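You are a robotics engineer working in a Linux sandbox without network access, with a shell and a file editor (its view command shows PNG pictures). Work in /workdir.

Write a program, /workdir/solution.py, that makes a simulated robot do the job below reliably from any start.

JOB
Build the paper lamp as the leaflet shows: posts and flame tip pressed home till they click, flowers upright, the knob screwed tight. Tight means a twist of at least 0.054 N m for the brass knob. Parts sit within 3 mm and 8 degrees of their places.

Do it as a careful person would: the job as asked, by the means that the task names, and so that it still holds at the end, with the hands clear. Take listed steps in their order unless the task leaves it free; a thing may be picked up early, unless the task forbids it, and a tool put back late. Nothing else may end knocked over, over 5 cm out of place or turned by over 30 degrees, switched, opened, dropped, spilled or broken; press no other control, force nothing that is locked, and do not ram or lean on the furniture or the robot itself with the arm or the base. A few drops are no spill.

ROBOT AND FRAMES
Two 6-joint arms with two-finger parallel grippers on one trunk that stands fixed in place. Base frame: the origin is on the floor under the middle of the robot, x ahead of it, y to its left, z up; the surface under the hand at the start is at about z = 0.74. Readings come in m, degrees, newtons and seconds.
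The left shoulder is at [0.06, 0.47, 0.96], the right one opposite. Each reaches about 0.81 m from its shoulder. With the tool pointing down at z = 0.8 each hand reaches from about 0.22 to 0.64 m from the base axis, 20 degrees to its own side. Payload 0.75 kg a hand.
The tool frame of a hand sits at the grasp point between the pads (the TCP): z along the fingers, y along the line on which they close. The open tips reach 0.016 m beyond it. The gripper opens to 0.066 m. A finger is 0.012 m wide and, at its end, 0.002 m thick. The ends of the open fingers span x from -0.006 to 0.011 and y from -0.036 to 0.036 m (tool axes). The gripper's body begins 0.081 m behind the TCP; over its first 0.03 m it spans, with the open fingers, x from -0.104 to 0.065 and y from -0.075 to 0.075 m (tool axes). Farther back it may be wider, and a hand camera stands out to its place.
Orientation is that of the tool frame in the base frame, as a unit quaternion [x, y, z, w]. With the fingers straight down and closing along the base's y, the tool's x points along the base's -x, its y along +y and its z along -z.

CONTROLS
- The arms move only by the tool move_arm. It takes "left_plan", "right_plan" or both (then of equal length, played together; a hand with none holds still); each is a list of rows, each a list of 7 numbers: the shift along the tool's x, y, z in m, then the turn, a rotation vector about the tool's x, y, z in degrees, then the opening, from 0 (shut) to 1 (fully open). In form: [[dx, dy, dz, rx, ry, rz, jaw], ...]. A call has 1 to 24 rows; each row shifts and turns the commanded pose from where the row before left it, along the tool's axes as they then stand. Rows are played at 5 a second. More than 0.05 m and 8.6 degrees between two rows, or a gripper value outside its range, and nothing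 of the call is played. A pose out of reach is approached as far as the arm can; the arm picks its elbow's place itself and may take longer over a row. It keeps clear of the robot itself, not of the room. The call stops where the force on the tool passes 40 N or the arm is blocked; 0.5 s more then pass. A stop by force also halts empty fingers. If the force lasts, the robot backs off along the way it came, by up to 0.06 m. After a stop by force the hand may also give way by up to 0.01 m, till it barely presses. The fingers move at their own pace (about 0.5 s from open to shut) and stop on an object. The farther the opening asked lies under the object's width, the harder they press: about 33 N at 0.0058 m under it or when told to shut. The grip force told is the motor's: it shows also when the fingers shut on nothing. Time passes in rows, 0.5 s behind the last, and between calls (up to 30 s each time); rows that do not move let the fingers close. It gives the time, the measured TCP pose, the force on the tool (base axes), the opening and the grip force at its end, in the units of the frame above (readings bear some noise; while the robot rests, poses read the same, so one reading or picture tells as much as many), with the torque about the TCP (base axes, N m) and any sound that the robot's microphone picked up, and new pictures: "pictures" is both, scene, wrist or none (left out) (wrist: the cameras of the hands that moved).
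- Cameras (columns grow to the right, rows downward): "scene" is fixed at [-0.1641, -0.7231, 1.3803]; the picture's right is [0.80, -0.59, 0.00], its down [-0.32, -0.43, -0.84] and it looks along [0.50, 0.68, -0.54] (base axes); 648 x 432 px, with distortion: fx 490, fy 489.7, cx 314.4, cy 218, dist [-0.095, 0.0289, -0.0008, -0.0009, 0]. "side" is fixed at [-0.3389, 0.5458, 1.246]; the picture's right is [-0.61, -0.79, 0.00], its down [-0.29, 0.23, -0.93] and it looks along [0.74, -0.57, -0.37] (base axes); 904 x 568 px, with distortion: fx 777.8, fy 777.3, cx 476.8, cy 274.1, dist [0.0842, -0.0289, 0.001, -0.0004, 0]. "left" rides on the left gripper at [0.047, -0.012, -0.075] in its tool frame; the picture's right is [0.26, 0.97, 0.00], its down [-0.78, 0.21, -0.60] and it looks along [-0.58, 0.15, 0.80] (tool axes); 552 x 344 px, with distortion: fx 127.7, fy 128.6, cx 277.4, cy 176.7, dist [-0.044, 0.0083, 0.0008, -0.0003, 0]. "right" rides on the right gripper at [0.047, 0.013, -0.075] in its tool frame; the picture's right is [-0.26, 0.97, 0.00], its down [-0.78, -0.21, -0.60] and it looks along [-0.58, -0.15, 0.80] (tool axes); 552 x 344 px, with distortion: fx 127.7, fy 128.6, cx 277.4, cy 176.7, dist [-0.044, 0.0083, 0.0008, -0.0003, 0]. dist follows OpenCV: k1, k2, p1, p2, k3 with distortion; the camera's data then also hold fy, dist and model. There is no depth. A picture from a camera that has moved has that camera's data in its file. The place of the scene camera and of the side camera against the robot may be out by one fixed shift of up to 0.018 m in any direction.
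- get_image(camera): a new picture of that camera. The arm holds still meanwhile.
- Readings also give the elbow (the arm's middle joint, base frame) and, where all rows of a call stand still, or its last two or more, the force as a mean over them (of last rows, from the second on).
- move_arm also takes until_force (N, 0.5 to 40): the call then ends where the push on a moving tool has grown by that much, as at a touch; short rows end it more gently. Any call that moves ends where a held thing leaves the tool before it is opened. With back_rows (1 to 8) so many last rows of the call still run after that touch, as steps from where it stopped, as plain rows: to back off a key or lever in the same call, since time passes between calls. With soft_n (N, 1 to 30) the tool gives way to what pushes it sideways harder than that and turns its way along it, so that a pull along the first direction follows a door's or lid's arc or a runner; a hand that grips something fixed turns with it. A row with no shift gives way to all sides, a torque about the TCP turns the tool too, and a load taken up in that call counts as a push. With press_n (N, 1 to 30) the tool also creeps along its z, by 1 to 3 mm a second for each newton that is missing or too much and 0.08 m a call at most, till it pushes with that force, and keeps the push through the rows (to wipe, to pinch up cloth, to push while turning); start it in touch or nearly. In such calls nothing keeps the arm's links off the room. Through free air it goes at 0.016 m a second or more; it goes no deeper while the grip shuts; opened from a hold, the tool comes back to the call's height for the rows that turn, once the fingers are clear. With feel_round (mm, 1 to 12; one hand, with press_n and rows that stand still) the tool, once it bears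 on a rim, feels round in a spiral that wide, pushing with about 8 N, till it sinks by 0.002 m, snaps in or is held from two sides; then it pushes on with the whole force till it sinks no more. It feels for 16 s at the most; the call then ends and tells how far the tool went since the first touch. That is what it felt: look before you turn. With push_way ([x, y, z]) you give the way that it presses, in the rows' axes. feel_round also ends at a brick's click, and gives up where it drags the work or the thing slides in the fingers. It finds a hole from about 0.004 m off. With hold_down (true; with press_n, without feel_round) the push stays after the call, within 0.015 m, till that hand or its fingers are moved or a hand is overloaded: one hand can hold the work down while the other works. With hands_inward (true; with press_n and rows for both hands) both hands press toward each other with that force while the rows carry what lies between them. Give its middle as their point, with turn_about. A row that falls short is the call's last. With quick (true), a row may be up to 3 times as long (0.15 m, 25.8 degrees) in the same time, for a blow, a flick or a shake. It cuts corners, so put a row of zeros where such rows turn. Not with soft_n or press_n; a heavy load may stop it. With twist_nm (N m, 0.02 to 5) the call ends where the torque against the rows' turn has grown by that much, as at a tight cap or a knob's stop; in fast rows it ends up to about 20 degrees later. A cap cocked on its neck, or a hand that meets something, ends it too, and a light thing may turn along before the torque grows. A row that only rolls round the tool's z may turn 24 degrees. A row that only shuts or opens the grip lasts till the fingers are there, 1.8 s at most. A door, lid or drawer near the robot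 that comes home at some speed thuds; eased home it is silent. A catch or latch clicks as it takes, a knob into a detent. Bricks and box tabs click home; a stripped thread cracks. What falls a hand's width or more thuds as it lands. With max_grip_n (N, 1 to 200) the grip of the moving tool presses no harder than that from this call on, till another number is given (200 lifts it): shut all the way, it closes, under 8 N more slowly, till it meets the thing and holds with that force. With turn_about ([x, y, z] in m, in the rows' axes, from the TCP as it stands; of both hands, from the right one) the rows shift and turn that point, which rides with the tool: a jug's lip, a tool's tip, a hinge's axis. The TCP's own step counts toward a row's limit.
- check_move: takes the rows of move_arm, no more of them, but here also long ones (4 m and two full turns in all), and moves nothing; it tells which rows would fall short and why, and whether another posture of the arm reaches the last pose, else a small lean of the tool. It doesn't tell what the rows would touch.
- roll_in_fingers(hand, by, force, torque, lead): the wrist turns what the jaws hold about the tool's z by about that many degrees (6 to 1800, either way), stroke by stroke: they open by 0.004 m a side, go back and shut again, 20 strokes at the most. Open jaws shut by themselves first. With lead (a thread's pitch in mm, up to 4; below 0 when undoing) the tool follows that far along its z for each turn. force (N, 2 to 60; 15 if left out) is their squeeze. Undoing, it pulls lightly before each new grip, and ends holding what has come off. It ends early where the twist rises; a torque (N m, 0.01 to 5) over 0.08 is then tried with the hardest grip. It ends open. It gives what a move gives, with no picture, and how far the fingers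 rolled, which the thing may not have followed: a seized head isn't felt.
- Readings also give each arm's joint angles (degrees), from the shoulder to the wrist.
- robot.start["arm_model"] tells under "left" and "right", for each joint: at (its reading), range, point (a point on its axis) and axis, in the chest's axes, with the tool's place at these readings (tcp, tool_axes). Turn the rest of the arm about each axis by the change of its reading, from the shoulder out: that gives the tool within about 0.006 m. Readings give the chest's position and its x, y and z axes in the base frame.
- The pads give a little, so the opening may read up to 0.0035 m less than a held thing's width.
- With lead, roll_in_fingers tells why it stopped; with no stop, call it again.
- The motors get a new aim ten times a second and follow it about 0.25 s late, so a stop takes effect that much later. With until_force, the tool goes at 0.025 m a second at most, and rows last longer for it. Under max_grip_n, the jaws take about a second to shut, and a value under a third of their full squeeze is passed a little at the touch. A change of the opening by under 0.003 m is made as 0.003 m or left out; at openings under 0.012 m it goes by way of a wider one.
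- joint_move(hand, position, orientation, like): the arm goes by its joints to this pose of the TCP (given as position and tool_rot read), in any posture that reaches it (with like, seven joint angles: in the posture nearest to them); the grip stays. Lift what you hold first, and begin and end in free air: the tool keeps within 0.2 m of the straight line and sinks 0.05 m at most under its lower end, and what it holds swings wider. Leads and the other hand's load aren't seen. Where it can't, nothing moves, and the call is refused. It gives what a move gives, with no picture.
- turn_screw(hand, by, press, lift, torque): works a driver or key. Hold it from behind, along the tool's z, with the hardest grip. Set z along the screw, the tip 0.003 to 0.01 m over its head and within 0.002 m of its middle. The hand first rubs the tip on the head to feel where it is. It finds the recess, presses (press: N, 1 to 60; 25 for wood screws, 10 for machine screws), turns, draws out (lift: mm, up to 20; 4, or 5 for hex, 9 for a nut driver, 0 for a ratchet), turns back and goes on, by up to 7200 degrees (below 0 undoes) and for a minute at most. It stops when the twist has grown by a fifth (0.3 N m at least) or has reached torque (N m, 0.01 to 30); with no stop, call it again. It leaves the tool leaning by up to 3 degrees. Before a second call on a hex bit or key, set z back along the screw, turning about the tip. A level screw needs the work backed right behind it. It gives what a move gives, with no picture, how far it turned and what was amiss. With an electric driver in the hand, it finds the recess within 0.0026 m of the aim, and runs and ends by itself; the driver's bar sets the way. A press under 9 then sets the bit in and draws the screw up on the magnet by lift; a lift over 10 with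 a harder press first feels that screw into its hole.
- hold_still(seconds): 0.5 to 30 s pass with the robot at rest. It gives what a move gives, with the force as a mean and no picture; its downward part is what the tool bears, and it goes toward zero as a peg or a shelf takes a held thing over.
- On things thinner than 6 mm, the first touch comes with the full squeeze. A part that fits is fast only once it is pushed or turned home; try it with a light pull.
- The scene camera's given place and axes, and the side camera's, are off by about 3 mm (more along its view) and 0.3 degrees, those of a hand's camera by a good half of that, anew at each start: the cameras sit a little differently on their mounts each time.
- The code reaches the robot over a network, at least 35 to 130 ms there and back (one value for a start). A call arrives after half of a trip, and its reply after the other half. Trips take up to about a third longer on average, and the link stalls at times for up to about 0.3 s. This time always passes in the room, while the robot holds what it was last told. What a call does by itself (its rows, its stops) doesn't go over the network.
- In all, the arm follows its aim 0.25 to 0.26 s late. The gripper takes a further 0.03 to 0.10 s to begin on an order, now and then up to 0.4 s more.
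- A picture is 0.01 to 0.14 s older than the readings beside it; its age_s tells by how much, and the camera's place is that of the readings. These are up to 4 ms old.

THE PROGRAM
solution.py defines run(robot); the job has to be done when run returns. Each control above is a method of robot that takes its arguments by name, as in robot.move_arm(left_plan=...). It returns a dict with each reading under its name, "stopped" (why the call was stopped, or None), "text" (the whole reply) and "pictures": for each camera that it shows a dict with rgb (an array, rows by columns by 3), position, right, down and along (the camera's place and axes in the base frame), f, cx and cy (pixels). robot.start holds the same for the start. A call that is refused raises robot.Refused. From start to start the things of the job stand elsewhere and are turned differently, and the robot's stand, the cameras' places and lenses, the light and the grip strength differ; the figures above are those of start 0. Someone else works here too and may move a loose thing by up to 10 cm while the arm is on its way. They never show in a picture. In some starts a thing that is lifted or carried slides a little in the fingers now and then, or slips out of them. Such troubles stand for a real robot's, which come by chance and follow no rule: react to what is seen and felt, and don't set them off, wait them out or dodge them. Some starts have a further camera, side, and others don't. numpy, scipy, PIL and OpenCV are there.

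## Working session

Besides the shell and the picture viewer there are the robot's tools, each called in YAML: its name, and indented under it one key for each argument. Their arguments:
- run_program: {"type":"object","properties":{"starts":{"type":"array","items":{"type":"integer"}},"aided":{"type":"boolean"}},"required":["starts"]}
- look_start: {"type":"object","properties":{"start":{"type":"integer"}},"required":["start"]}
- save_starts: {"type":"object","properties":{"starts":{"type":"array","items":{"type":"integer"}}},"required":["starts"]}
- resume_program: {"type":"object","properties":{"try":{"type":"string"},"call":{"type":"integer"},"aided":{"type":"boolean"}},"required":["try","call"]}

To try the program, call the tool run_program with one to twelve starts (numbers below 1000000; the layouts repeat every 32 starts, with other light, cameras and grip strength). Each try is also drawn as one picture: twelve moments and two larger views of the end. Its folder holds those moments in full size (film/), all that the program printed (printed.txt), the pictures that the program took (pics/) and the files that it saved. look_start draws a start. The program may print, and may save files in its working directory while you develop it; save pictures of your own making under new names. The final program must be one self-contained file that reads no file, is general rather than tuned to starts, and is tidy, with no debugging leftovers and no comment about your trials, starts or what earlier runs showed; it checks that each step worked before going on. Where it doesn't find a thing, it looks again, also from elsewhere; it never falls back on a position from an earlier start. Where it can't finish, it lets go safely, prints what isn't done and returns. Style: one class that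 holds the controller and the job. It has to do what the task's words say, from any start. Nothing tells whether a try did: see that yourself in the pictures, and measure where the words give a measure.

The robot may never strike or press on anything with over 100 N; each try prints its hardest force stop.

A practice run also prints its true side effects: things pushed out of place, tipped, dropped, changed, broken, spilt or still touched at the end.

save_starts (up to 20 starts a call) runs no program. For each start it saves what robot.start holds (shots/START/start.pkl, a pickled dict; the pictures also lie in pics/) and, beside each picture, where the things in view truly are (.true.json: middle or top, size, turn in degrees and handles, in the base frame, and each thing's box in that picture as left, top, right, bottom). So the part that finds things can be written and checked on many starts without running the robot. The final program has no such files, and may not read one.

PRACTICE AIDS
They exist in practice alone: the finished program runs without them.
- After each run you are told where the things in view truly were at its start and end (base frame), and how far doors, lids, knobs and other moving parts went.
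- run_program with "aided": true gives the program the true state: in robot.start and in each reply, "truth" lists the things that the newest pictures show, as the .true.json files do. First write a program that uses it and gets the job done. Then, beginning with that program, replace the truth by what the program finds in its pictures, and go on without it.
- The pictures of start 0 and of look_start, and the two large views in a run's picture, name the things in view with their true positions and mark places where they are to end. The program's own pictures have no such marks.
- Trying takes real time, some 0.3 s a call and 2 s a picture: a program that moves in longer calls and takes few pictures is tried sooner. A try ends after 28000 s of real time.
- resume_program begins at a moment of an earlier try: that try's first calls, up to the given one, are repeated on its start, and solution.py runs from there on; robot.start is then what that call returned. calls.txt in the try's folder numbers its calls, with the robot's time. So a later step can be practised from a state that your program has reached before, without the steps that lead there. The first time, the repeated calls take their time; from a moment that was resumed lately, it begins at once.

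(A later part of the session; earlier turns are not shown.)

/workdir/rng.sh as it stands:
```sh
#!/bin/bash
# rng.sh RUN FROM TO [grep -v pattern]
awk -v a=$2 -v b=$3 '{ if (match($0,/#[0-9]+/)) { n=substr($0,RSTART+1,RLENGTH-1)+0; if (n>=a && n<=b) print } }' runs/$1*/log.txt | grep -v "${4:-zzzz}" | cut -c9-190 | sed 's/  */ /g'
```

run_program:
  starts: [0,2,5,6,9,10,16,17]

```text
start 0: the program ran to its end; ended at 1211 s after 990 calls; force stops 0; side effects: none; picture: runs/031_start0/film.png
truly, at the start (base frame, m): battery candle middle [0.251, 0.036, 0.77], turned -8.0 degrees; paper pane middle [0.435, 0.135, 0.815], turned 0.0 degrees; paper pane middle [0.435, 0.183, 0.815], turned 0.0 degrees; paper pane middle [0.435, 0.231, 0.815], turned 0.0 degrees; paper pane middle [0.435, 0.279, 0.815], turned 0.0 degrees; lattice lid middle [0.431, -0.398, 0.758], turned 153.0 degrees; flame tip middle [0.267, 0.219, 0.757], turned 14.0 degrees; grooved post middle [0.295, -0.189, 0.766], turned -151.0 degrees; grooved post middle [0.343, -0.189, 0.766], turned -151.0 degrees; grooved post middle [0.391, -0.189, 0.766], turned -151.0 degrees; grooved post middle [0.439, -0.189, 0.766], turned -151.0 degrees; brass knob middle [0.395, 0.351, 0.759], turned 153.0 degrees; lamp base middle [0.42, 0.0, 0.762], turned -90.0 degrees; grey craft board middle [0.385, 0.0, 0.758], turned -90.0 degrees; calculator clear button middle [0.541, 0.19, 0.756], slid to -0.0 (shut 0.0, open 0.002); calculator zero button middle [0.541, 0.163, 0.756], slid to -0.0 (shut 0.0, open 0.002)
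truly, at the end (base frame, m): battery candle middle [0.421, 0.004, 0.795], turned -70.0 degrees; paper pane middle [0.42, 0.055, 0.835], turned 1.0 degrees; paper pane middle [0.471, 0.005, 0.835], turned -88.0 degrees; paper pane middle [0.423, -0.046, 0.835], turned -179.0 degrees; paper pane middle [0.372, 0.003, 0.835], turned -89.0 degrees; lattice lid middle [0.421, 0.004, 0.912], turned 1.0 degrees; flame tip middle [0.421, 0.004, 0.83], turned 150.0 degrees; grooved post middle [0.47, 0.056, 0.834], turned 92.0 degrees; grooved post middle [0.372, -0.047, 0.834], turned 4.0 degrees; grooved post middle [0.472, -0.044, 0.834], turned 94.0 degrees; grooved post middle [0.37, 0.053, 0.834], turned 4.0 degrees; brass knob middle [0.421, 0.004, 0.924], turned 53.0 degrees; wind-up radio crank middle [0.435, 0.517, 0.839], turned to -0.0 degrees (shut 0.0, open 360.0); washers drawer middle [0.381, -0.704, 1.083], slid to 0.0 (shut 0.0, open 0.095); spares drawer middle [0.381, -0.704, 1.024], slid to 0.0 (shut 0.0, open 0.095); cells drawer middle [0.381, -0.704, 1.142], slid to -0.0 (shut 0.0, open 0.095)
truly, parts that move: calculator clear button slides from 0 (shut) to 2 (open) mm: -0 at the start, -0 to -0 on the way, -0 at the end; calculator zero button slides from 0 (shut) to 2 (open) mm: -0 at the start, -0 to -0 on the way, -0 at the end; wind-up radio crank turns from 0 (shut) to 360 (open) degrees: -0 at the start, -0 to -0 on the way, -0 at the end; wind-up radio mode switch slides from 0 (shut) to 16 (open) mm: 0 at the start, 0 to 0 on the way, 0 at the end; spares drawer slides from 0 (shut) to 95 (open) mm: 0 at the start, 0 to 0 on the way, 0 at the end; calculator equals button slides from 0 (shut) to 2 (open) mm: -0 at the start, -0 to -0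 on the way, -0 at the end; calculator plus button slides from 0 (shut) to 2 (open) mm: -0 at the start, -0 to -0 on the way, -0 at the end; washers drawer slides from 0 (shut) to 95 (open) mm: 0 at the start, 0 to 0 on the way, 0 at the end
The knob is tight, with about 0.20 N m.

start 2: the program ran to its end; ended at 1062 s after 833 calls; force stops 0; side effects: none; picture: runs/031_start2/film.png
truly, at the start (base frame, m): battery candle middle [0.345, 0.002, 0.773], turned -124.0 degrees; paper pane middle [0.485, 0.185, 0.815], turned 0.0 degrees; paper pane middle [0.485, 0.233, 0.815], turned 0.0 degrees; paper pane middle [0.485, 0.281, 0.815], turned 0.0 degrees; paper pane middle [0.485, 0.329, 0.815], turned 0.0 degrees; lattice lid middle [0.387, -0.313, 0.758], turned 14.0 degrees; flame tip middle [0.338, 0.067, 0.757], turned -55.0 degrees; grooved post middle [0.345, -0.139, 0.766], turned -144.0 degrees; grooved post middle [0.393, -0.139, 0.766], turned -144.0 degrees; grooved post middle [0.441, -0.139, 0.766], turned -144.0 degrees; grooved post middle [0.489, -0.139, 0.766], turned -144.0 degrees; brass knob middle [0.302, 0.223, 0.751], turned 45.0 degrees; grey craft board middle [0.435, 0.05, 0.758], turned -90.0 degrees; lamp base middle [0.47, 0.05, 0.762], turned -90.0 degrees; calculator plus button middle [0.591, 0.159, 0.756], slid to -0.0 (shut 0.0, open 0.002); calculator equals button middle [0.591, 0.186, 0.756], slid to -0.0 (shut 0.0, open 0.002)
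truly, at the end (base frame, m): battery candle middle [0.467, 0.047, 0.795], turned -128.0 degrees; paper pane middle [0.469, 0.098, 0.835], turned -3.0 degrees; paper pane middle [0.517, 0.045, 0.835], turned -93.0 degrees; paper pane middle [0.465, -0.002, 0.835], turned 177.0 degrees; paper pane middle [0.417, 0.05, 0.835], turned -93.0 degrees; lattice lid middle [0.467, 0.048, 0.912], turned -4.0 degrees; flame tip middle [0.467, 0.047, 0.83], turned -158.0 degrees; grooved post middle [0.419, 0.1, 0.834], turned 176.0 degrees; grooved post middle [0.415, 0.0, 0.834], turned 0.0 degrees; grooved post middle [0.519, 0.095, 0.834], turned 175.0 degrees; grooved post middle [0.514, -0.005, 0.834], turned 88.0 degrees; brass knob middle [0.467, 0.048, 0.924], turned -178.0 degrees; washers drawer middle [0.431, -0.654, 1.083], slid to 0.0 (shut 0.0, open 0.095); spares drawer middle [0.431, -0.654, 1.024], slid to 0.0 (shut 0.0, open 0.095); cells drawer middle [0.431, -0.654, 1.142], slid to -0.0 (shut 0.0, open 0.095); folded glasses middle [0.424, -0.532, 0.761], turned 15.0 degrees
truly, parts that move: calculator plus button slides from 0 (shut) to 2 (open) mm: -0 at the start, -0 to -0 on the way, -0 at the end; calculator equals button slides from 0 (shut) to 2 (open) mm: -0 at the start, -0 to -0 on the way, -0 at the end; cash box right dial turns from 0 (shut) to 324 (open) degrees: 0 at the start, 0 to 0 on the way, 0 at the end; spares drawer slides from 0 (shut) to 95 (open) mm: 0 at the start, 0 to 0 on the way, 0 at the end; washers drawer slides from 0 (shut) to 95 (open) mm: 0 at the start, 0 to 0 on the way, 0 at the end; cells drawer slides from 0 (shut) to 95 (open) mm: -0 at the start, -0 to -0 on the way, -0 at the end; calculator zero button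 slides from 0 (shut) to 2 (open) mm: -0 at the start, -0 to -0 on the way, -0 at the end; wind-up radio crank turns from 0 (shut) to 360 (open) degrees: -0 at the start, -0 to -0 on the way, -0 at the end
The knob is tight, with about 0.16 N m.
Trouble: a pose is out of reach.
The knob is tight, with about 0.14 N m.

start 5: the program ran to its end; ended at 1211 s after 928 calls; force stops 0; side effects: none; picture: runs/031_start5/film.png
truly, at the start (base frame, m): battery candle middle [0.324, 0.023, 0.773], turned 165.0 degrees; paper pane middle [0.485, 0.035, 0.815], turned 0.0 degrees; paper pane middle [0.485, 0.083, 0.815], turned 0.0 degrees; paper pane middle [0.485, 0.131, 0.815], turned 0.0 degrees; paper pane middle [0.485, 0.179, 0.815], turned 0.0 degrees; lattice lid middle [0.388, -0.534, 0.758], turned -116.0 degrees; flame tip middle [0.322, 0.236, 0.757], turned -139.0 degrees; grooved post middle [0.345, -0.289, 0.766], turned -138.0 degrees; grooved post middle [0.393, -0.289, 0.766], turned -138.0 degrees; grooved post middle [0.441, -0.289, 0.766], turned -138.0 degrees; grooved post middle [0.489, -0.289, 0.766], turned -138.0 degrees; brass knob middle [0.379, 0.148, 0.759], turned -45.0 degrees; lamp base middle [0.47, -0.1, 0.762], turned -90.0 degrees; grey craft board middle [0.435, -0.1, 0.758], turned -90.0 degrees; right pencil drawer middle [0.492, -0.188, 0.652], slid to 0.0 (shut 0.0, open 0.3); calculator plus button middle [0.591, 0.009, 0.756], slid to -0.0 (shut 0.0, open 0.002)
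truly, at the end (base frame, m): battery candle middle [0.477, -0.112, 0.795], turned 54.0 degrees; paper pane middle [0.487, -0.064, 0.835], turned 170.0 degrees; paper pane middle [0.526, -0.122, 0.835], turned -100.0 degrees; paper pane middle [0.469, -0.162, 0.835], turned 170.0 degrees; paper pane middle [0.429, -0.104, 0.835], turned -100.0 degrees; lattice lid middle [0.477, -0.113, 0.912], turned 169.0 degrees; flame tip middle [0.477, -0.112, 0.83], turned 155.0 degrees; grooved post middle [0.419, -0.153, 0.834], turned 81.0 degrees; grooved post middle [0.535, -0.072, 0.834], turned 81.0 degrees; grooved post middle [0.518, -0.171, 0.834], turned 78.0 degrees; grooved post middle [0.437, -0.055, 0.834], turned -9.0 degrees; brass knob middle [0.477, -0.113, 0.924], turned -13.0 degrees; wind-up radio middle [0.502, 0.475, 0.782], turned -90.0 degrees; washers drawer middle [0.431, -0.804, 1.083], slid to 0.0 (shut 0.0, open 0.095); spares drawer middle [0.431, -0.804, 1.024], slid to 0.0 (shut 0.0, open 0.095); cells drawer middle [0.431, -0.804, 1.142], slid to -0.0 (shut 0.0, open 0.095)
truly, parts that move: right pencil drawer slides from 0 (shut) to 300 (open) mm: 0 at the start, 0 to 0 on the way, 0 at the end; calculator plus button slides from 0 (shut) to 2 (open) mm: -0 at the start, -0 to -0 on the way, -0 at the end; wind-up radio crank turns from 0 (shut) to 360 (open) degrees: -0 at the start, -0 to -0 on the way, -0 at the end; spares drawer slides from 0 (shut) to 95 (open) mm: 0 at the start, 0 to 0 on the way, 0 at the end; wind-up radio mode switch slides from 0 (shut) to 16 (open) mm: 0 at the start, 0 to 0 on the way, 0 at the end; calculator zero button slides from 0 (shut) to 2 (open) mm: -0 at the start, -0 to -0 on the way, -0 at the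 end; calculator equals button slides from 0 (shut) to 2 (open) mm: -0 at the start, -0 to -0 on the way, -0 at the end; left pencil drawer slides from 0 (shut) to 300 (open) mm: 0 at the start, 0 to 0 on the way, 0 at the end
Trouble: the right arm stopped: stopped in row 2 (right hand): the held thing left the tool; the commanded pose is now the measured one.
The knob is tight, with about 0.25 N m.

start 6: the program ran to its end; ended at 1318 s after 1088 calls; force stops 0; side effects: none; picture: runs/031_start6/film.png
truly, at the start (base frame, m): battery candle middle [0.429, 0.036, 0.773], turned 14.0 degrees; paper pane middle [0.585, 0.035, 0.815], turned 0.0 degrees; paper pane middle [0.585, 0.083, 0.815], turned 0.0 degrees; paper pane middle [0.585, 0.131, 0.815], turned 0.0 degrees; paper pane middle [0.585, 0.179, 0.815], turned 0.0 degrees; lattice lid middle [0.563, -0.533, 0.758], turned -95.0 degrees; flame tip middle [0.51, 0.187, 0.757], turned 49.0 degrees; grooved post middle [0.445, -0.289, 0.766], turned -144.0 degrees; grooved post middle [0.493, -0.289, 0.766], turned -144.0 degrees; grooved post middle [0.541, -0.289, 0.766], turned -144.0 degrees; grooved post middle [0.589, -0.289, 0.766], turned -144.0 degrees; brass knob middle [0.433, 0.129, 0.759], turned -108.0 degrees; grey craft board middle [0.535, -0.1, 0.758], turned -90.0 degrees; lamp base middle [0.57, -0.1, 0.762], turned -90.0 degrees; calculator clear button middle [0.691, 0.091, 0.756], slid to -0.0 (shut 0.0, open 0.002); bunch of keys middle [0.501, 0.473, 0.743], turned -5.0 degrees
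truly, at the end (base frame, m): battery candle middle [0.483, -0.139, 0.795], turned -9.0 degrees; paper pane middle [0.496, -0.091, 0.835], turned 165.0 degrees; paper pane middle [0.532, -0.152, 0.835], turned -105.0 degrees; paper pane middle [0.47, -0.188, 0.835], turned 165.0 degrees; paper pane middle [0.436, -0.126, 0.835], turned -105.0 degrees; lattice lid middle [0.483, -0.139, 0.912], turned -106.0 degrees; flame tip middle [0.483, -0.139, 0.829], turned 8.0 degrees; grooved post middle [0.422, -0.175, 0.834], turned -13.0 degrees; grooved post middle [0.545, -0.104, 0.834], turned 77.0 degrees; grooved post middle [0.519, -0.201, 0.834], turned 76.0 degrees; grooved post middle [0.448, -0.078, 0.834], turned -12.0 degrees; brass knob middle [0.483, -0.139, 0.924], turned -86.0 degrees; bunch of keys middle [0.501, 0.473, 0.743], turned -5.0 degrees; wind-up radio crank middle [0.599, 0.463, 0.839], turned to -0.0 degrees (shut 0.0, open 360.0); wind-up radio mode switch middle [0.567, 0.48, 0.771], slid to 0.0 (shut 0.0, open 0.016)
truly, parts that move: calculator clear button slides from 0 (shut) to 2 (open) mm: -0 at the start, -0 to -0 on the way, -0 at the end; right pencil drawer slides from 0 (shut) to 300 (open) mm: 0 at the start, 0 to 0 on the way, 0 at the end; spares drawer slides from 0 (shut) to 95 (open) mm: 0 at the start, 0 to 0 on the way, 0 at the end; top desk drawer slides from 0 (shut) to 364 (open) mm: 0 at the start, 0 to 0 on the way, 0 at the end; calculator plus button slides from 0 (shut) to 2 (open) mm: -0 at the start, -0 to -0 on the way, -0 at the end; calculator zero button slides from 0 (shut) to 2 (open) mm: -0 at the start, -0 to -0 on the way, -0 at the end; calculator equals button slides from 0 (shut) to 2 (open) mm: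 -0 at the start, -0 to -0 on the way, -0 at the end; wind-up radio crank turns from 0 (shut) to 360 (open) degrees: -0 at the start, -0 to -0 on the way, -0 at the end
Trouble: the right arm stopped: stopped in row 4 (right hand): the held thing left the tool; the commanded pose is now the measured one.
The knob is tight, with about 0.20 N m.

start 9: the program ran to its end; ended at 1381 s after 1130 calls; force stops 0; side effects: none; picture: runs/031_start9/film.png
truly, at the start (base frame, m): battery candle middle [0.399, 0.042, 0.769], turned 95.0 degrees; paper pane middle [0.585, 0.185, 0.815], turned 0.0 degrees; paper pane middle [0.585, 0.233, 0.815], turned 0.0 degrees; paper pane middle [0.585, 0.281, 0.815], turned 0.0 degrees; paper pane middle [0.585, 0.329, 0.815], turned 0.0 degrees; lattice lid middle [0.48, -0.348, 0.758], turned -92.0 degrees; flame tip middle [0.586, 0.155, 0.757], turned -15.0 degrees; grooved post middle [0.445, -0.139, 0.766], turned -146.0 degrees; grooved post middle [0.493, -0.139, 0.766], turned -146.0 degrees; grooved post middle [0.541, -0.139, 0.766], turned -146.0 degrees; grooved post middle [0.589, -0.139, 0.766], turned -146.0 degrees; brass knob middle [0.403, 0.22, 0.751], turned -145.0 degrees; lamp base middle [0.57, 0.05, 0.762], turned -90.0 degrees; grey craft board middle [0.535, 0.05, 0.758], turned -90.0 degrees; right pencil drawer middle [0.592, -0.038, 0.652], slid to 0.0 (shut 0.0, open 0.3); calculator clear button middle [0.691, 0.24, 0.756], slid to -0.0 (shut 0.0, open 0.002)
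truly, at the end (base frame, m): battery candle middle [0.487, 0.019, 0.795], turned 178.0 degrees; paper pane middle [0.488, 0.069, 0.835], turned 0.0 degrees; paper pane middle [0.533, 0.018, 0.835], turned -83.0 degrees; paper pane middle [0.585, 0.281, 0.815], turned 0.0 degrees; paper pane middle [0.585, 0.329, 0.815], turned 0.0 degrees; lattice lid middle [0.48, -0.348, 0.758], turned -92.0 degrees; flame tip middle [0.487, 0.019, 0.83], turned -132.0 degrees; grooved post middle [0.438, -0.031, 0.834], turned 2.0 degrees; grooved post middle [0.538, 0.069, 0.834], turned 178.0 degrees; grooved post middle [0.538, -0.031, 0.834], turned 92.0 degrees; grooved post middle [0.438, 0.069, 0.834], turned 178.0 degrees; brass knob middle [0.403, 0.22, 0.751], turned -145.0 degrees; washers drawer middle [0.531, -0.654, 1.083], slid to 0.0 (shut 0.0, open 0.095); spares drawer middle [0.531, -0.654, 1.024], slid to 0.0 (shut 0.0, open 0.095); cells drawer middle [0.531, -0.654, 1.142], slid to -0.0 (shut 0.0, open 0.095); bunch of keys middle [0.473, 0.6, 0.743], turned -1.0 degrees
truly, parts that move: right pencil drawer slides from 0 (shut) to 300 (open) mm: 0 at the start, 0 to 0 on the way, 0 at the end; calculator clear button slides from 0 (shut) to 2 (open) mm: -0 at the start, -0 to -0 on the way, -0 at the end; top desk drawer slides from 0 (shut) to 364 (open) mm: 0 at the start, 0 to 0 on the way, 0 at the end; spares drawer slides from 0 (shut) to 95 (open) mm: 0 at the start, 0 to 0 on the way, 0 at the end; calculator plus button slides from 0 (shut) to 2 (open) mm: -0 at the start, -0 to -0 on the way, -0 at the end; washers drawer slides from 0 (shut) to 95 (open) mm: 0 at the start, 0 to 0 on the way, 0 at the end; cells drawer slides from 0 (shut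) to 95 (open) mm: -0 at the start, -0 to -0 on the way, -0 at the end; calculator equals button slides from 0 (shut) to 2 (open) mm: -0 at the start, -0 to -0 on the way, -0 at the end
Trouble: the flame is out of reach.
Trouble: the flame is out of reach.
Trouble: the flame is out of reach.
Trouble: the pane does not find its grooves.
Trouble: the pane 2 does not sit in its place.
Trouble: the pane 2 is out of reach.
Trouble: the pane 2 is out of reach.
Trouble: the pane 2 is out of reach.
Trouble: the pane 2 is out of reach.
GAVE UP the pane 2 is out of reach

start 10: the program ran to its end; ended at 1398 s after 1149 calls; force stops 0; side effects: none; picture: runs/031_start10/film.png
truly, at the start (base frame, m): battery candle middle [0.394, 0.108, 0.769], turned -147.0 degrees; paper pane middle [0.585, 0.035, 0.815], turned 0.0 degrees; paper pane middle [0.585, 0.083, 0.815], turned 0.0 degrees; paper pane middle [0.585, 0.131, 0.815], turned 0.0 degrees; paper pane middle [0.585, 0.179, 0.815], turned 0.0 degrees; lattice lid middle [0.571, -0.532, 0.758], turned -38.0 degrees; flame tip middle [0.494, 0.129, 0.757], turned 71.0 degrees; grooved post middle [0.445, -0.289, 0.766], turned -147.0 degrees; grooved post middle [0.493, -0.289, 0.766], turned -147.0 degrees; grooved post middle [0.541, -0.289, 0.766], turned -147.0 degrees; grooved post middle [0.589, -0.289, 0.766], turned -147.0 degrees; brass knob middle [0.453, 0.222, 0.759], turned -174.0 degrees; grey craft board middle [0.535, -0.1, 0.758], turned -90.0 degrees; lamp base middle [0.57, -0.1, 0.762], turned -90.0 degrees; wind-up radio crank middle [0.608, 0.403, 0.839], turned to -0.0 degrees (shut 0.0, open 360.0); calculator clear button middle [0.691, 0.09, 0.756], slid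 to -0.0 (shut 0.0, open 0.002)
truly, at the end (base frame, m): battery candle middle [0.48, -0.137, 0.795], turned 167.0 degrees; paper pane middle [0.483, -0.088, 0.835], turned 177.0 degrees; paper pane middle [0.531, -0.14, 0.835], turned -93.0 degrees; paper pane middle [0.478, -0.187, 0.835], turned 177.0 degrees; paper pane middle [0.432, -0.135, 0.835], turned -93.0 degrees; lattice lid middle [0.481, -0.138, 0.912], turned -94.0 degrees; flame tip middle [0.48, -0.137, 0.83], turned 147.0 degrees; grooved post middle [0.428, -0.185, 0.834], turned 87.0 degrees; grooved post middle [0.533, -0.09, 0.834], turned 89.0 degrees; grooved post middle [0.528, -0.19, 0.834], turned 87.0 degrees; grooved post middle [0.433, -0.085, 0.834], turned 0.0 degrees; brass knob middle [0.481, -0.138, 0.924], turned -178.0 degrees; bunch of keys middle [0.494, 0.514, 0.743], turned 2.0 degrees; wind-up radio crank middle [0.608, 0.403, 0.839], turned to -0.0 degrees (shut 0.0, open 360.0); wind-up radio mode switch middle [0.572, 0.406, 0.771], slid to 0.0 (shut 0.0, open 0.016)
truly, parts that move: wind-up radio crank turns from 0 (shut) to 360 (open) degrees: -0 at the start, -0 to -0 on the way, -0 at the end; calculator clear button slides from 0 (shut) to 2 (open) mm: -0 at the start, -0 to -0 on the way, -0 at the end; right pencil drawer slides from 0 (shut) to 300 (open) mm: 0 at the start, 0 to 0 on the way, 0 at the end; spares drawer slides from 0 (shut) to 95 (open) mm: 0 at the start, 0 to 0 on the way, 0 at the end; top desk drawer slides from 0 (shut) to 364 (open) mm: 0 at the start, 0 to 0 on the way, 0 at the end; calculator plus button slides from 0 (shut) to 2 (open) mm: -0 at the start, -0 to -0 on the way, -0 at the end; calculator zero button slides from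 0 (shut) to 2 (open) mm: -0 at the start, -0 to -0 on the way, -0 at the end; wind-up radio mode switch slides from 0 (shut) to 16 (open) mm: 0 at the start, 0 to 0 on the way, 0 at the end
Trouble: the post 4 has swung round in the fingers.
The knob is tight, with about 0.18 N m.

start 16: the program ran to its end; ended at 1141 s after 886 calls; force stops 0; side effects: none; picture: runs/031_start16/film.png
truly, at the start (base frame, m): battery candle middle [0.251, -0.004, 0.769], turned 154.0 degrees; paper pane middle [0.435, 0.185, 0.815], turned 0.0 degrees; paper pane middle [0.435, 0.233, 0.815], turned 0.0 degrees; paper pane middle [0.435, 0.281, 0.815], turned 0.0 degrees; paper pane middle [0.435, 0.329, 0.815], turned 0.0 degrees; lattice lid middle [0.411, -0.391, 0.758], turned 172.0 degrees; flame tip middle [0.31, 0.274, 0.757], turned -34.0 degrees; grooved post middle [0.295, -0.139, 0.766], turned -147.0 degrees; grooved post middle [0.343, -0.139, 0.766], turned -147.0 degrees; grooved post middle [0.391, -0.139, 0.766], turned -147.0 degrees; grooved post middle [0.439, -0.139, 0.766], turned -147.0 degrees; brass knob middle [0.284, 0.128, 0.759], turned -105.0 degrees; lamp base middle [0.42, 0.05, 0.762], turned -90.0 degrees; grey craft board middle [0.385, 0.05, 0.758], turned -90.0 degrees; calculator clear button middle [0.541, 0.241, 0.756], slid to -0.0 (shut 0.0, open 0.002); calculator zero button middle [0.541, 0.214, 0.756], slid to -0.0 (shut 0.0, open 0.002)
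truly, at the end (base frame, m): battery candle middle [0.422, 0.054, 0.795], turned 77.0 degrees; paper pane middle [0.42, 0.105, 0.835], turned 2.0 degrees; paper pane middle [0.471, 0.056, 0.835], turned -88.0 degrees; paper pane middle [0.423, 0.005, 0.835], turned 2.0 degrees; paper pane middle [0.371, 0.053, 0.835], turned -88.0 degrees; lattice lid middle [0.421, 0.054, 0.912], turned 1.0 degrees; flame tip middle [0.422, 0.054, 0.829], turned -136.0 degrees; grooved post middle [0.47, 0.106, 0.834], turned 94.0 degrees; grooved post middle [0.473, 0.006, 0.834], turned 94.0 degrees; grooved post middle [0.373, 0.003, 0.834], turned 4.0 degrees; grooved post middle [0.37, 0.103, 0.834], turned -179.0 degrees; brass knob middle [0.421, 0.054, 0.924], turned 157.0 degrees; washers drawer middle [0.381, -0.654, 1.083], slid to 0.0 (shut 0.0, open 0.095); spares drawer middle [0.381, -0.654, 1.024], slid to 0.0 (shut 0.0, open 0.095); cells drawer middle [0.381, -0.654, 1.142], slid to -0.0 (shut 0.0, open 0.095); fuses drawer middle [0.51, -0.654, 1.083], slid to -0.0 (shut 0.0, open 0.095)
truly, parts that move: calculator clear button slides from 0 (shut) to 2 (open) mm: -0 at the start, -0 to -0 on the way, -0 at the end; calculator zero button slides from 0 (shut) to 2 (open) mm: -0 at the start, -0 to -0 on the way, -0 at the end; wind-up radio crank turns from 0 (shut) to 360 (open) degrees: -0 at the start, -0 to -0 on the way, -0 at the end; calculator plus button slides from 0 (shut) to 2 (open) mm: -0 at the start, -0 to -0 on the way, -0 at the end; cash box middle dial turns from 0 (shut) to 324 (open) degrees: 0 at the start, 0 to 0 on the way, 0 at the end; spares drawer slides from 0 (shut) to 95 (open) mm: 0 at the start, 0 to 0 on the way, 0 at the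 end; calculator equals button slides from 0 (shut) to 2 (open) mm: -0 at the start, -0 to -0 on the way, -0 at the end; washers drawer slides from 0 (shut) to 95 (open) mm: 0 at the start, 0 to 0 on the way, 0 at the end
Trouble: the knob is not where it was.
The knob is tight, with about 0.18 N m.

start 17: the program ran to its end; ended at 1165 s after 948 calls; force stops 0; side effects: none; picture: runs/031_start17/film.png
truly, at the start (base frame, m): battery candle middle [0.348, -0.025, 0.769], turned -63.0 degrees; paper pane middle [0.535, 0.085, 0.815], turned 0.0 degrees; paper pane middle [0.535, 0.133, 0.815], turned 0.0 degrees; paper pane middle [0.535, 0.181, 0.815], turned 0.0 degrees; paper pane middle [0.535, 0.229, 0.815], turned 0.0 degrees; lattice lid middle [0.471, -0.461, 0.758], turned 133.0 degrees; flame tip middle [0.446, 0.305, 0.757], turned 132.0 degrees; grooved post middle [0.395, -0.239, 0.766], turned -145.0 degrees; grooved post middle [0.443, -0.239, 0.766], turned -145.0 degrees; grooved post middle [0.491, -0.239, 0.766], turned -145.0 degrees; grooved post middle [0.539, -0.239, 0.766], turned -145.0 degrees; brass knob middle [0.421, 0.047, 0.759], turned -150.0 degrees; grey craft board middle [0.485, -0.05, 0.758], turned -90.0 degrees; lamp base middle [0.52, -0.05, 0.762], turned -90.0 degrees; calculator clear button middle [0.641, 0.14, 0.756], slid to -0.0 (shut 0.0, open 0.002); calculator zero button middle [0.641, 0.113, 0.756], slid to -0.0 (shut 0.0, open 0.002)
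truly, at the end (base frame, m): battery candle middle [0.431, -0.015, 0.795], turned 175.0 degrees; paper pane middle [0.438, 0.034, 0.835], turned -9.0 degrees; paper pane middle [0.48, -0.023, 0.835], turned -99.0 degrees; paper pane middle [0.423, -0.065, 0.835], turned 171.0 degrees; paper pane middle [0.381, -0.008, 0.835], turned -99.0 degrees; lattice lid middle [0.431, -0.016, 0.912], turned 80.0 degrees; flame tip middle [0.431, -0.015, 0.83], turned -121.0 degrees; grooved post middle [0.374, -0.057, 0.834], turned -8.0 degrees; grooved post middle [0.488, 0.026, 0.834], turned 84.0 degrees; grooved post middle [0.473, -0.073, 0.834], turned 80.0 degrees; grooved post middle [0.389, 0.042, 0.834], turned -9.0 degrees; brass knob middle [0.431, -0.016, 0.924], turned 21.0 degrees; bunch of keys middle [0.43, 0.554, 0.743], turned 13.0 degrees; wind-up radio crank middle [0.559, 0.534, 0.839], turned to -0.0 degrees (shut 0.0, open 360.0); washers drawer middle [0.481, -0.754, 1.083], slid to 0.0 (shut 0.0, open 0.095); spares drawer middle [0.481, -0.754, 1.024], slid to 0.0 (shut 0.0, open 0.095)
truly, parts that move: calculator clear button slides from 0 (shut) to 2 (open) mm: -0 at the start, -0 to -0 on the way, -0 at the end; calculator zero button slides from 0 (shut) to 2 (open) mm: -0 at the start, -0 to -0 on the way, -0 at the end; wind-up radio crank turns from 0 (shut) to 360 (open) degrees: -0 at the start, -0 to -0 on the way, -0 at the end; right pencil drawer slides from 0 (shut) to 300 (open) mm: 0 at the start, 0 to 0 on the way, 0 at the end; spares drawer slides from 0 (shut) to 95 (open) mm: 0 at the start, 0 to 0 on the way, 0 at the end; calculator plus button slides from 0 (shut) to 2 (open) mm: -0 at the start, -0 to -0 on the way,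 -0 at the end; washers drawer slides from 0 (shut) to 95 (open) mm: 0 at the start, 0 to 0 on the way, 0 at the end; wind-up radio mode switch slides from 0 (shut) to 16 (open) mm: 0 at the start, 0 to 0 on the way, 0 at the end
The knob is tight, with about 0.18 N m.
```

```bash
cd /workdir
grep -n "route\|SAVED\|TROUBLE\|rake\|sites" runs/031_start9/log.txt | cut -c1-130 | sed 's/  */ /g' | head -60
```

```text
19:[ 53.0 #38] route candle 0.98 left left 30.0 30.0
42:[ 87.6 #68] SAVED 02 68
46:[ 94.4 #74] rake [-120.00 0.00 0.00] left 0.34
49:[ 109.5 #82] raked [-1.57 -1.24 1.16]
51:[ 112.5 #85] raked [-2.07 -2.22 -0.25]
53:[ 115.5 #88] raked [-1.56 -1.91 -0.35]
55:[ 118.5 #91] raked [-1.22 -2.68 -1.18]
67:[ 147.6 #113] rake [-120.00 0.00 0.00] left 0.35
70:[ 164.7 #123] raked [-0.08 0.08 -1.19]
72:[ 167.7 #126] raked [-0.62 -0.34 -2.12]
74:[ 170.6 #129] raked [-1.32 -0.69 -1.77]
76:[ 173.7 #132] raked [-0.06 -1.28 -0.69]
88:[ 203.2 #155] rake [-120.00 0.00 0.00] left 0.35
91:[ 220.4 #164] raked [-0.20 0.04 -1.21]
93:[ 223.7 #167] raked [-1.64 0.46 -2.52]
95:[ 226.7 #170] raked [-1.68 -0.08 -3.44]
97:[ 229.7 #173] raked [-2.08 -0.37 -2.45]
109:[ 257.2 #196] TROUBLE the flame is out of reach
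110:[ 257.2 #196] rake [-115.91 31.06 0.00] left 0.6
113:[ 273.1 #206] raked [ 0.15 0.01 1.80]
115:[ 276.1 #209] raked [-0.56 -0.80 -1.27]
117:[ 279.1 #212] raked [-0.73 -0.36 -1.86]
119:[ 282.1 #215] raked [ 0.17 -0.48 -1.71]
131:[ 309.5 #238] rake [-115.91 31.06 0.00] left 0.47
134:[ 324.8 #248] raked [-0.69 0.23 0.07]
136:[ 327.8 #251] raked [-1.08 0.19 -3.61]
138:[ 330.9 #254] raked [-0.81 0.98 -1.69]
140:[ 334.0 #257] raked [-1.36 0.07 -2.65]
152:[ 365.9 #281] rake [-120.00 0.00 0.00] left 0.35
155:[ 381.5 #289] raked [-0.17 -0.11 -0.58]
157:[ 384.6 #292] raked [-1.46 -0.46 -1.98]
159:[ 387.6 #295] raked [-1.76 0.59 -2.05]
161:[ 390.7 #298] raked [-2.48 -0.37 -3.10]
173:[ 418.7 #321] TROUBLE the flame is out of reach
174:[ 418.7 #321] rake [-115.91 31.06 0.00] left 0.66
177:[ 433.1 #330] raked [-1.00 -0.57 1.03]
179:[ 436.3 #333] raked [-1.18 0.26 -2.14]
181:[ 439.4 #336] raked [-1.15 0.24 -2.61]
183:[ 442.6 #339] raked [-0.89 1.92 -1.04]
195:[ 474.8 #364] rake [-120.00 0.00 0.00] left 0.31
198:[ 491.8 #374] raked [-1.23 2.16 -0.70]
200:[ 495.0 #377] raked [-0.35 -0.35 -2.45]
202:[ 498.0 #380] raked [-1.44 -0.20 -2.58]
204:[ 501.1 #383] raked [-0.50 0.81 -1.35]
216:[ 530.0 #405] rake [-77.27 20.71 0.00] left 0.31
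219:[ 547.8 #416] raked [-1.21 0.75 -3.23]
221:[ 550.1 #419] raked [-1.75 -0.17 -1.82]
223:[ 552.5 #422] raked [-1.71 0.45 -0.67]
225:[ 555.0 #425] raked [-2.23 0.22 -1.82]
237:[ 581.2 #448] TROUBLE the flame is out of reach
238:[ 581.2 #448] rake [-80.00 0.00 0.00] left -0.47
241:[ 594.6 #455] raked [-0.21 -1.01 -1.50]
243:[ 597.2 #458] raked [-0.38 -0.35 1.56]
245:[ 599.9 #461] raked [ 1.21 -1.20 0.36]
247:[ 602.5 #464] raked [ 0.97 -0.22 1.01]
259:[ 627.9 #487] rake [-80.00 0.00 0.00] left -0.45
262:[ 642.1 #494] raked [-0.23 -0.64 -0.00]
264:[ 644.9 #497] raked [ 3.30 0.21 0.96]
266:[ 647.9 #500] raked [ 1.98 0.73 2.02]
268:[ 650.9 #503] raked [ 5.16 4.29 2.64]
```

```bash
cd /workdir && for s in 2 5 6 10 16; do echo == $s; grep -B4 -A3 "TROUBLE" runs/031_start$s/log.txt | grep -v " look " | cut -c9-130 | sed 's/  */ /g'; done
```

```text
== 2
#797] lamp 0.8 980 [ -2.80 -1.96 748.93] -3.54 [ 0.11 0.11 0.18 0.40 0.43 0.07]
#797] knob 0.79 0.41
#806] stroke 15 0.25 0.17 12.7 0.0269
#810] TROUBLE a pose is out of reach
#816] lamp 0.83 1207 [ -3.17 -1.77 748.68] -3.52 [ 0.10 0.15 0.36 0.54 0.36 0.10]
#816] knob 0.91 0.61
== 5
#893] lamp 0.78 921 [ -0.75 -0.16 748.23] -0.89 [ 0.12 0.13 0.28 0.47 0.43 0.09]
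#893] knob 0.79 0.97
#902] !! move_arm stopped in row 2 (right hand): the held thing left the tool; the commanded pose is now the measured o
#902] TROUBLE the right arm stopped: stopped in row 2 (right hand): the held thing left the tool; the commanded pose is
#909] lamp 0.24 447 [ 3.17 -0.14 748.31] -0.55 [ 0.23 0.22 0.66 0.82 0.73 0.28]
#909] lamp 0.74 1231 [ 7.90 -12.27 748.49] -10.14 [ 0.03 0.04 0.40 0.59 0.44 0.03]
== 6
#795] gripped 0.0151 33.0 [ 1.07 0.04 -0.63]
#797] grip 0.76 0.76 [ 0.00 -0.06 0.05]
#799] !! move_arm stopped in row 4 (right hand): the held thing left the tool; the commanded pose is now the measured o
#799] TROUBLE the right arm stopped: stopped in row 4 (right hand): the held thing left the tool; the commanded pose is
#809] confirm lid 0.27 -0.14 [-5.57 -0.86 2.14]
== 10
#413] watcher 0.73 1235 [-1.31 1.32 1.25]
#413] swing 0.72 333 [-1.70 -0.22 1.52]
#413] grip 0.78 0.78 [ 0.28 -0.62 0.62]
#413] TROUBLE the post 4 has swung round in the fingers
#420] lamp 0.8 1060 [-86.54 -34.64 747.94] -2.24 [ 0.08 0.07 0.22 0.50 0.54 0.11]
#420] grip 0.89 0.89 [-0.05 0.51 -0.24]
== 16
#617] SAVED 12 617
#617] route knob 0.92 left left 0.0 0.0
#625] take knob 0.19 21 [-2.44 1.81 0.01]
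#625] TROUBLE the knob is not where it was
#634] confirm knob 0.14 0.0 [-6.51 -0.61 -1.21]
```

```bash
cd /workdir && grep "stroke\| knob \|heard" runs/031_start5/log.txt | tail -24 | cut -c9-80 | sed 's/  */ /g' | paste - - | cut -c1-150; ./rng.sh 031_start5 885 928 " look " | cut -c1-120; tail -32 runs/031_start5/calls.txt | cut -c1-150 | head -12; ./rng.sh 031_start6 780 850 " look " | cut -c1-120 | head -24
```

```text
#769] knob 0.91 4.87	#778] stroke 17 0.084 -0.0911 15.4 0.0267
#781] knob 0.89 4.4	#791] stroke 17 0.0382 -0.11 15.1 0.0267
#794] knob 0.76 4.02	#803] stroke 17 0.0292 -0.0893 14.5 0.0267
#806] knob 0.8 3.59	#816] stroke 17 0.0482 -0.0111 11.7 0.0267
#819] knob 0.91 3.05	#828] stroke 17 0.0859 -0.0651 14.7 0.0267
#831] knob 0.9 2.61	#840] stroke 17 0.0865 -0.0026 11.6 0.0267
#843] knob 0.8 2.21	#853] stroke 17 0.0807 -0.0747 11.8 0.0267
#856] knob 0.85 1.77	#865] stroke 17 0.0445 -0.0637 14.8 0.0267
#868] knob 0.82 1.3	#877] stroke 17 0.33 0.23 15.2 0.0267
#880] knob 0.89 1.01	#890] stroke 17 0.32 0.22 14.7 0.0267
#893] knob 0.79 0.97	#909] knob 0.93 1.26
#912] knob 0.77 1.01	#921] stroke 17 0.28 0.21 14.9 0.0267
#890] stroke 17 0.32 0.22 14.7 0.0267
#893] lamp 0.78 921 [ -0.75 -0.16 748.23] -0.89 [ 0.12 0.13 0.28 0.47 0.43 0.09]
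#893] knob 0.79 0.97
#902] !! move_arm stopped in row 2 (right hand): the held thing left the tool; the commanded pose is now the measured on
#902] TROUBLE the right arm stopped: stopped in row 2 (right hand): the held thing left the tool; the commanded pose is 
#909] lamp 0.24 447 [ 3.17 -0.14 748.31] -0.55 [ 0.23 0.22 0.66 0.82 0.73 0.28]
#909] lamp 0.74 1231 [ 7.90 -12.27 748.49] -10.14 [ 0.03 0.04 0.40 0.59 0.44 0.03]
#909] lamp 0.74 1230 [ 7.78 -12.39 748.47] -10.19 [ 0.18 0.23 0.40 0.56 0.42 0.16]
#909] knob 0.93 1.26
#912] lamp 0.73 963 [ 7.52 -12.27 748.48] -10.2 [ 0.14 0.09 0.25 0.37 0.48 0.09]
#912] knob 0.77 1.01
#921] stroke 17 0.28 0.21 14.9 0.0267
#926] SAVED 13 926
#926] ALL DONE
897 1166.7 s move_arm
898 1168.4 s move_arm
899 1168.5 s check_move
900 1174.0 s move_arm
901 1174.1 s check_move
902 1175.5 s move_arm
903 1176.3 s move_arm
904 1178.2 s move_arm
905 1179.6 s move_arm
906 1180.9 s move_arm
907 1181.0 s check_move
908 1183.1 s move_arm
#782] lamp 0.8 3324 [-86.85 -34.23 747.66] -11.6 [ 0.06 0.05 0.24 0.25 0.33 0.06]
#782] misfit pane 4 0.98 656 [ 0.95 0.22 0.50] [-0.06 -0.31 -0.14] [ 0.11 0.08 0.04 0.06 0.04 0.09]
#782] SAVED 11 782
#788] confirm lid 0.87 0.81 [-0.36 0.29 0.29]
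#788] route lid 0.33 right right 15.0 15.0
#792] take lid 0.86 490 [ 0.37 0.40 0.04]
#795] gripped 0.0151 33.0 [ 1.07 0.04 -0.63]
#797] grip 0.76 0.76 [ 0.00 -0.06 0.05]
#799] !! move_arm stopped in row 4 (right hand): the held thing left the tool; the commanded pose is now the measured on
#799] TROUBLE the right arm stopped: stopped in row 4 (right hand): the held thing left the tool; the commanded pose is 
#809] confirm lid 0.27 -0.14 [-5.57 -0.86 2.14]
#817] sighting lid 0.86 0.79 [ -7.25 -444.74 758.62]
#823] confirm lid 0.86 0.67 [-0.11 0.18 -0.27]
#823] route lid 0.46 right right 15.0 15.0
#826] take lid 0.86 494 [ 0.04 0.35 -0.18]
#832] gripped 0.0151 33.5 [-0.30 -0.24 0.45]
#834] grip 0.75 0.76 [-0.19 -0.18 0.39]
#837] lamp 0.82 1442 [-87.22 -33.94 747.86] -11.88 [ 0.13 0.09 0.61 0.41 0.64 0.13]
#837] grip 0.81 0.81 [-0.26 -0.24 0.37]
#839] lower [ 1.57 -1.53 -1.54] [2.3, 0.6, 4.1]
#840] lamp 0.83 1225 [-87.19 -34.00 748.01] -11.88 [ 0.12 0.09 0.80 0.54 0.67 0.17]
#840] grip 0.81 0.81 [-0.20 -0.25 0.39]
#842] lower [ 1.49 -0.26 1.08] [1.6, 2.1, 6.8]
#843] slide [ 0.38 0.06 6.10] [12.2, 8.7, -2.6]
```

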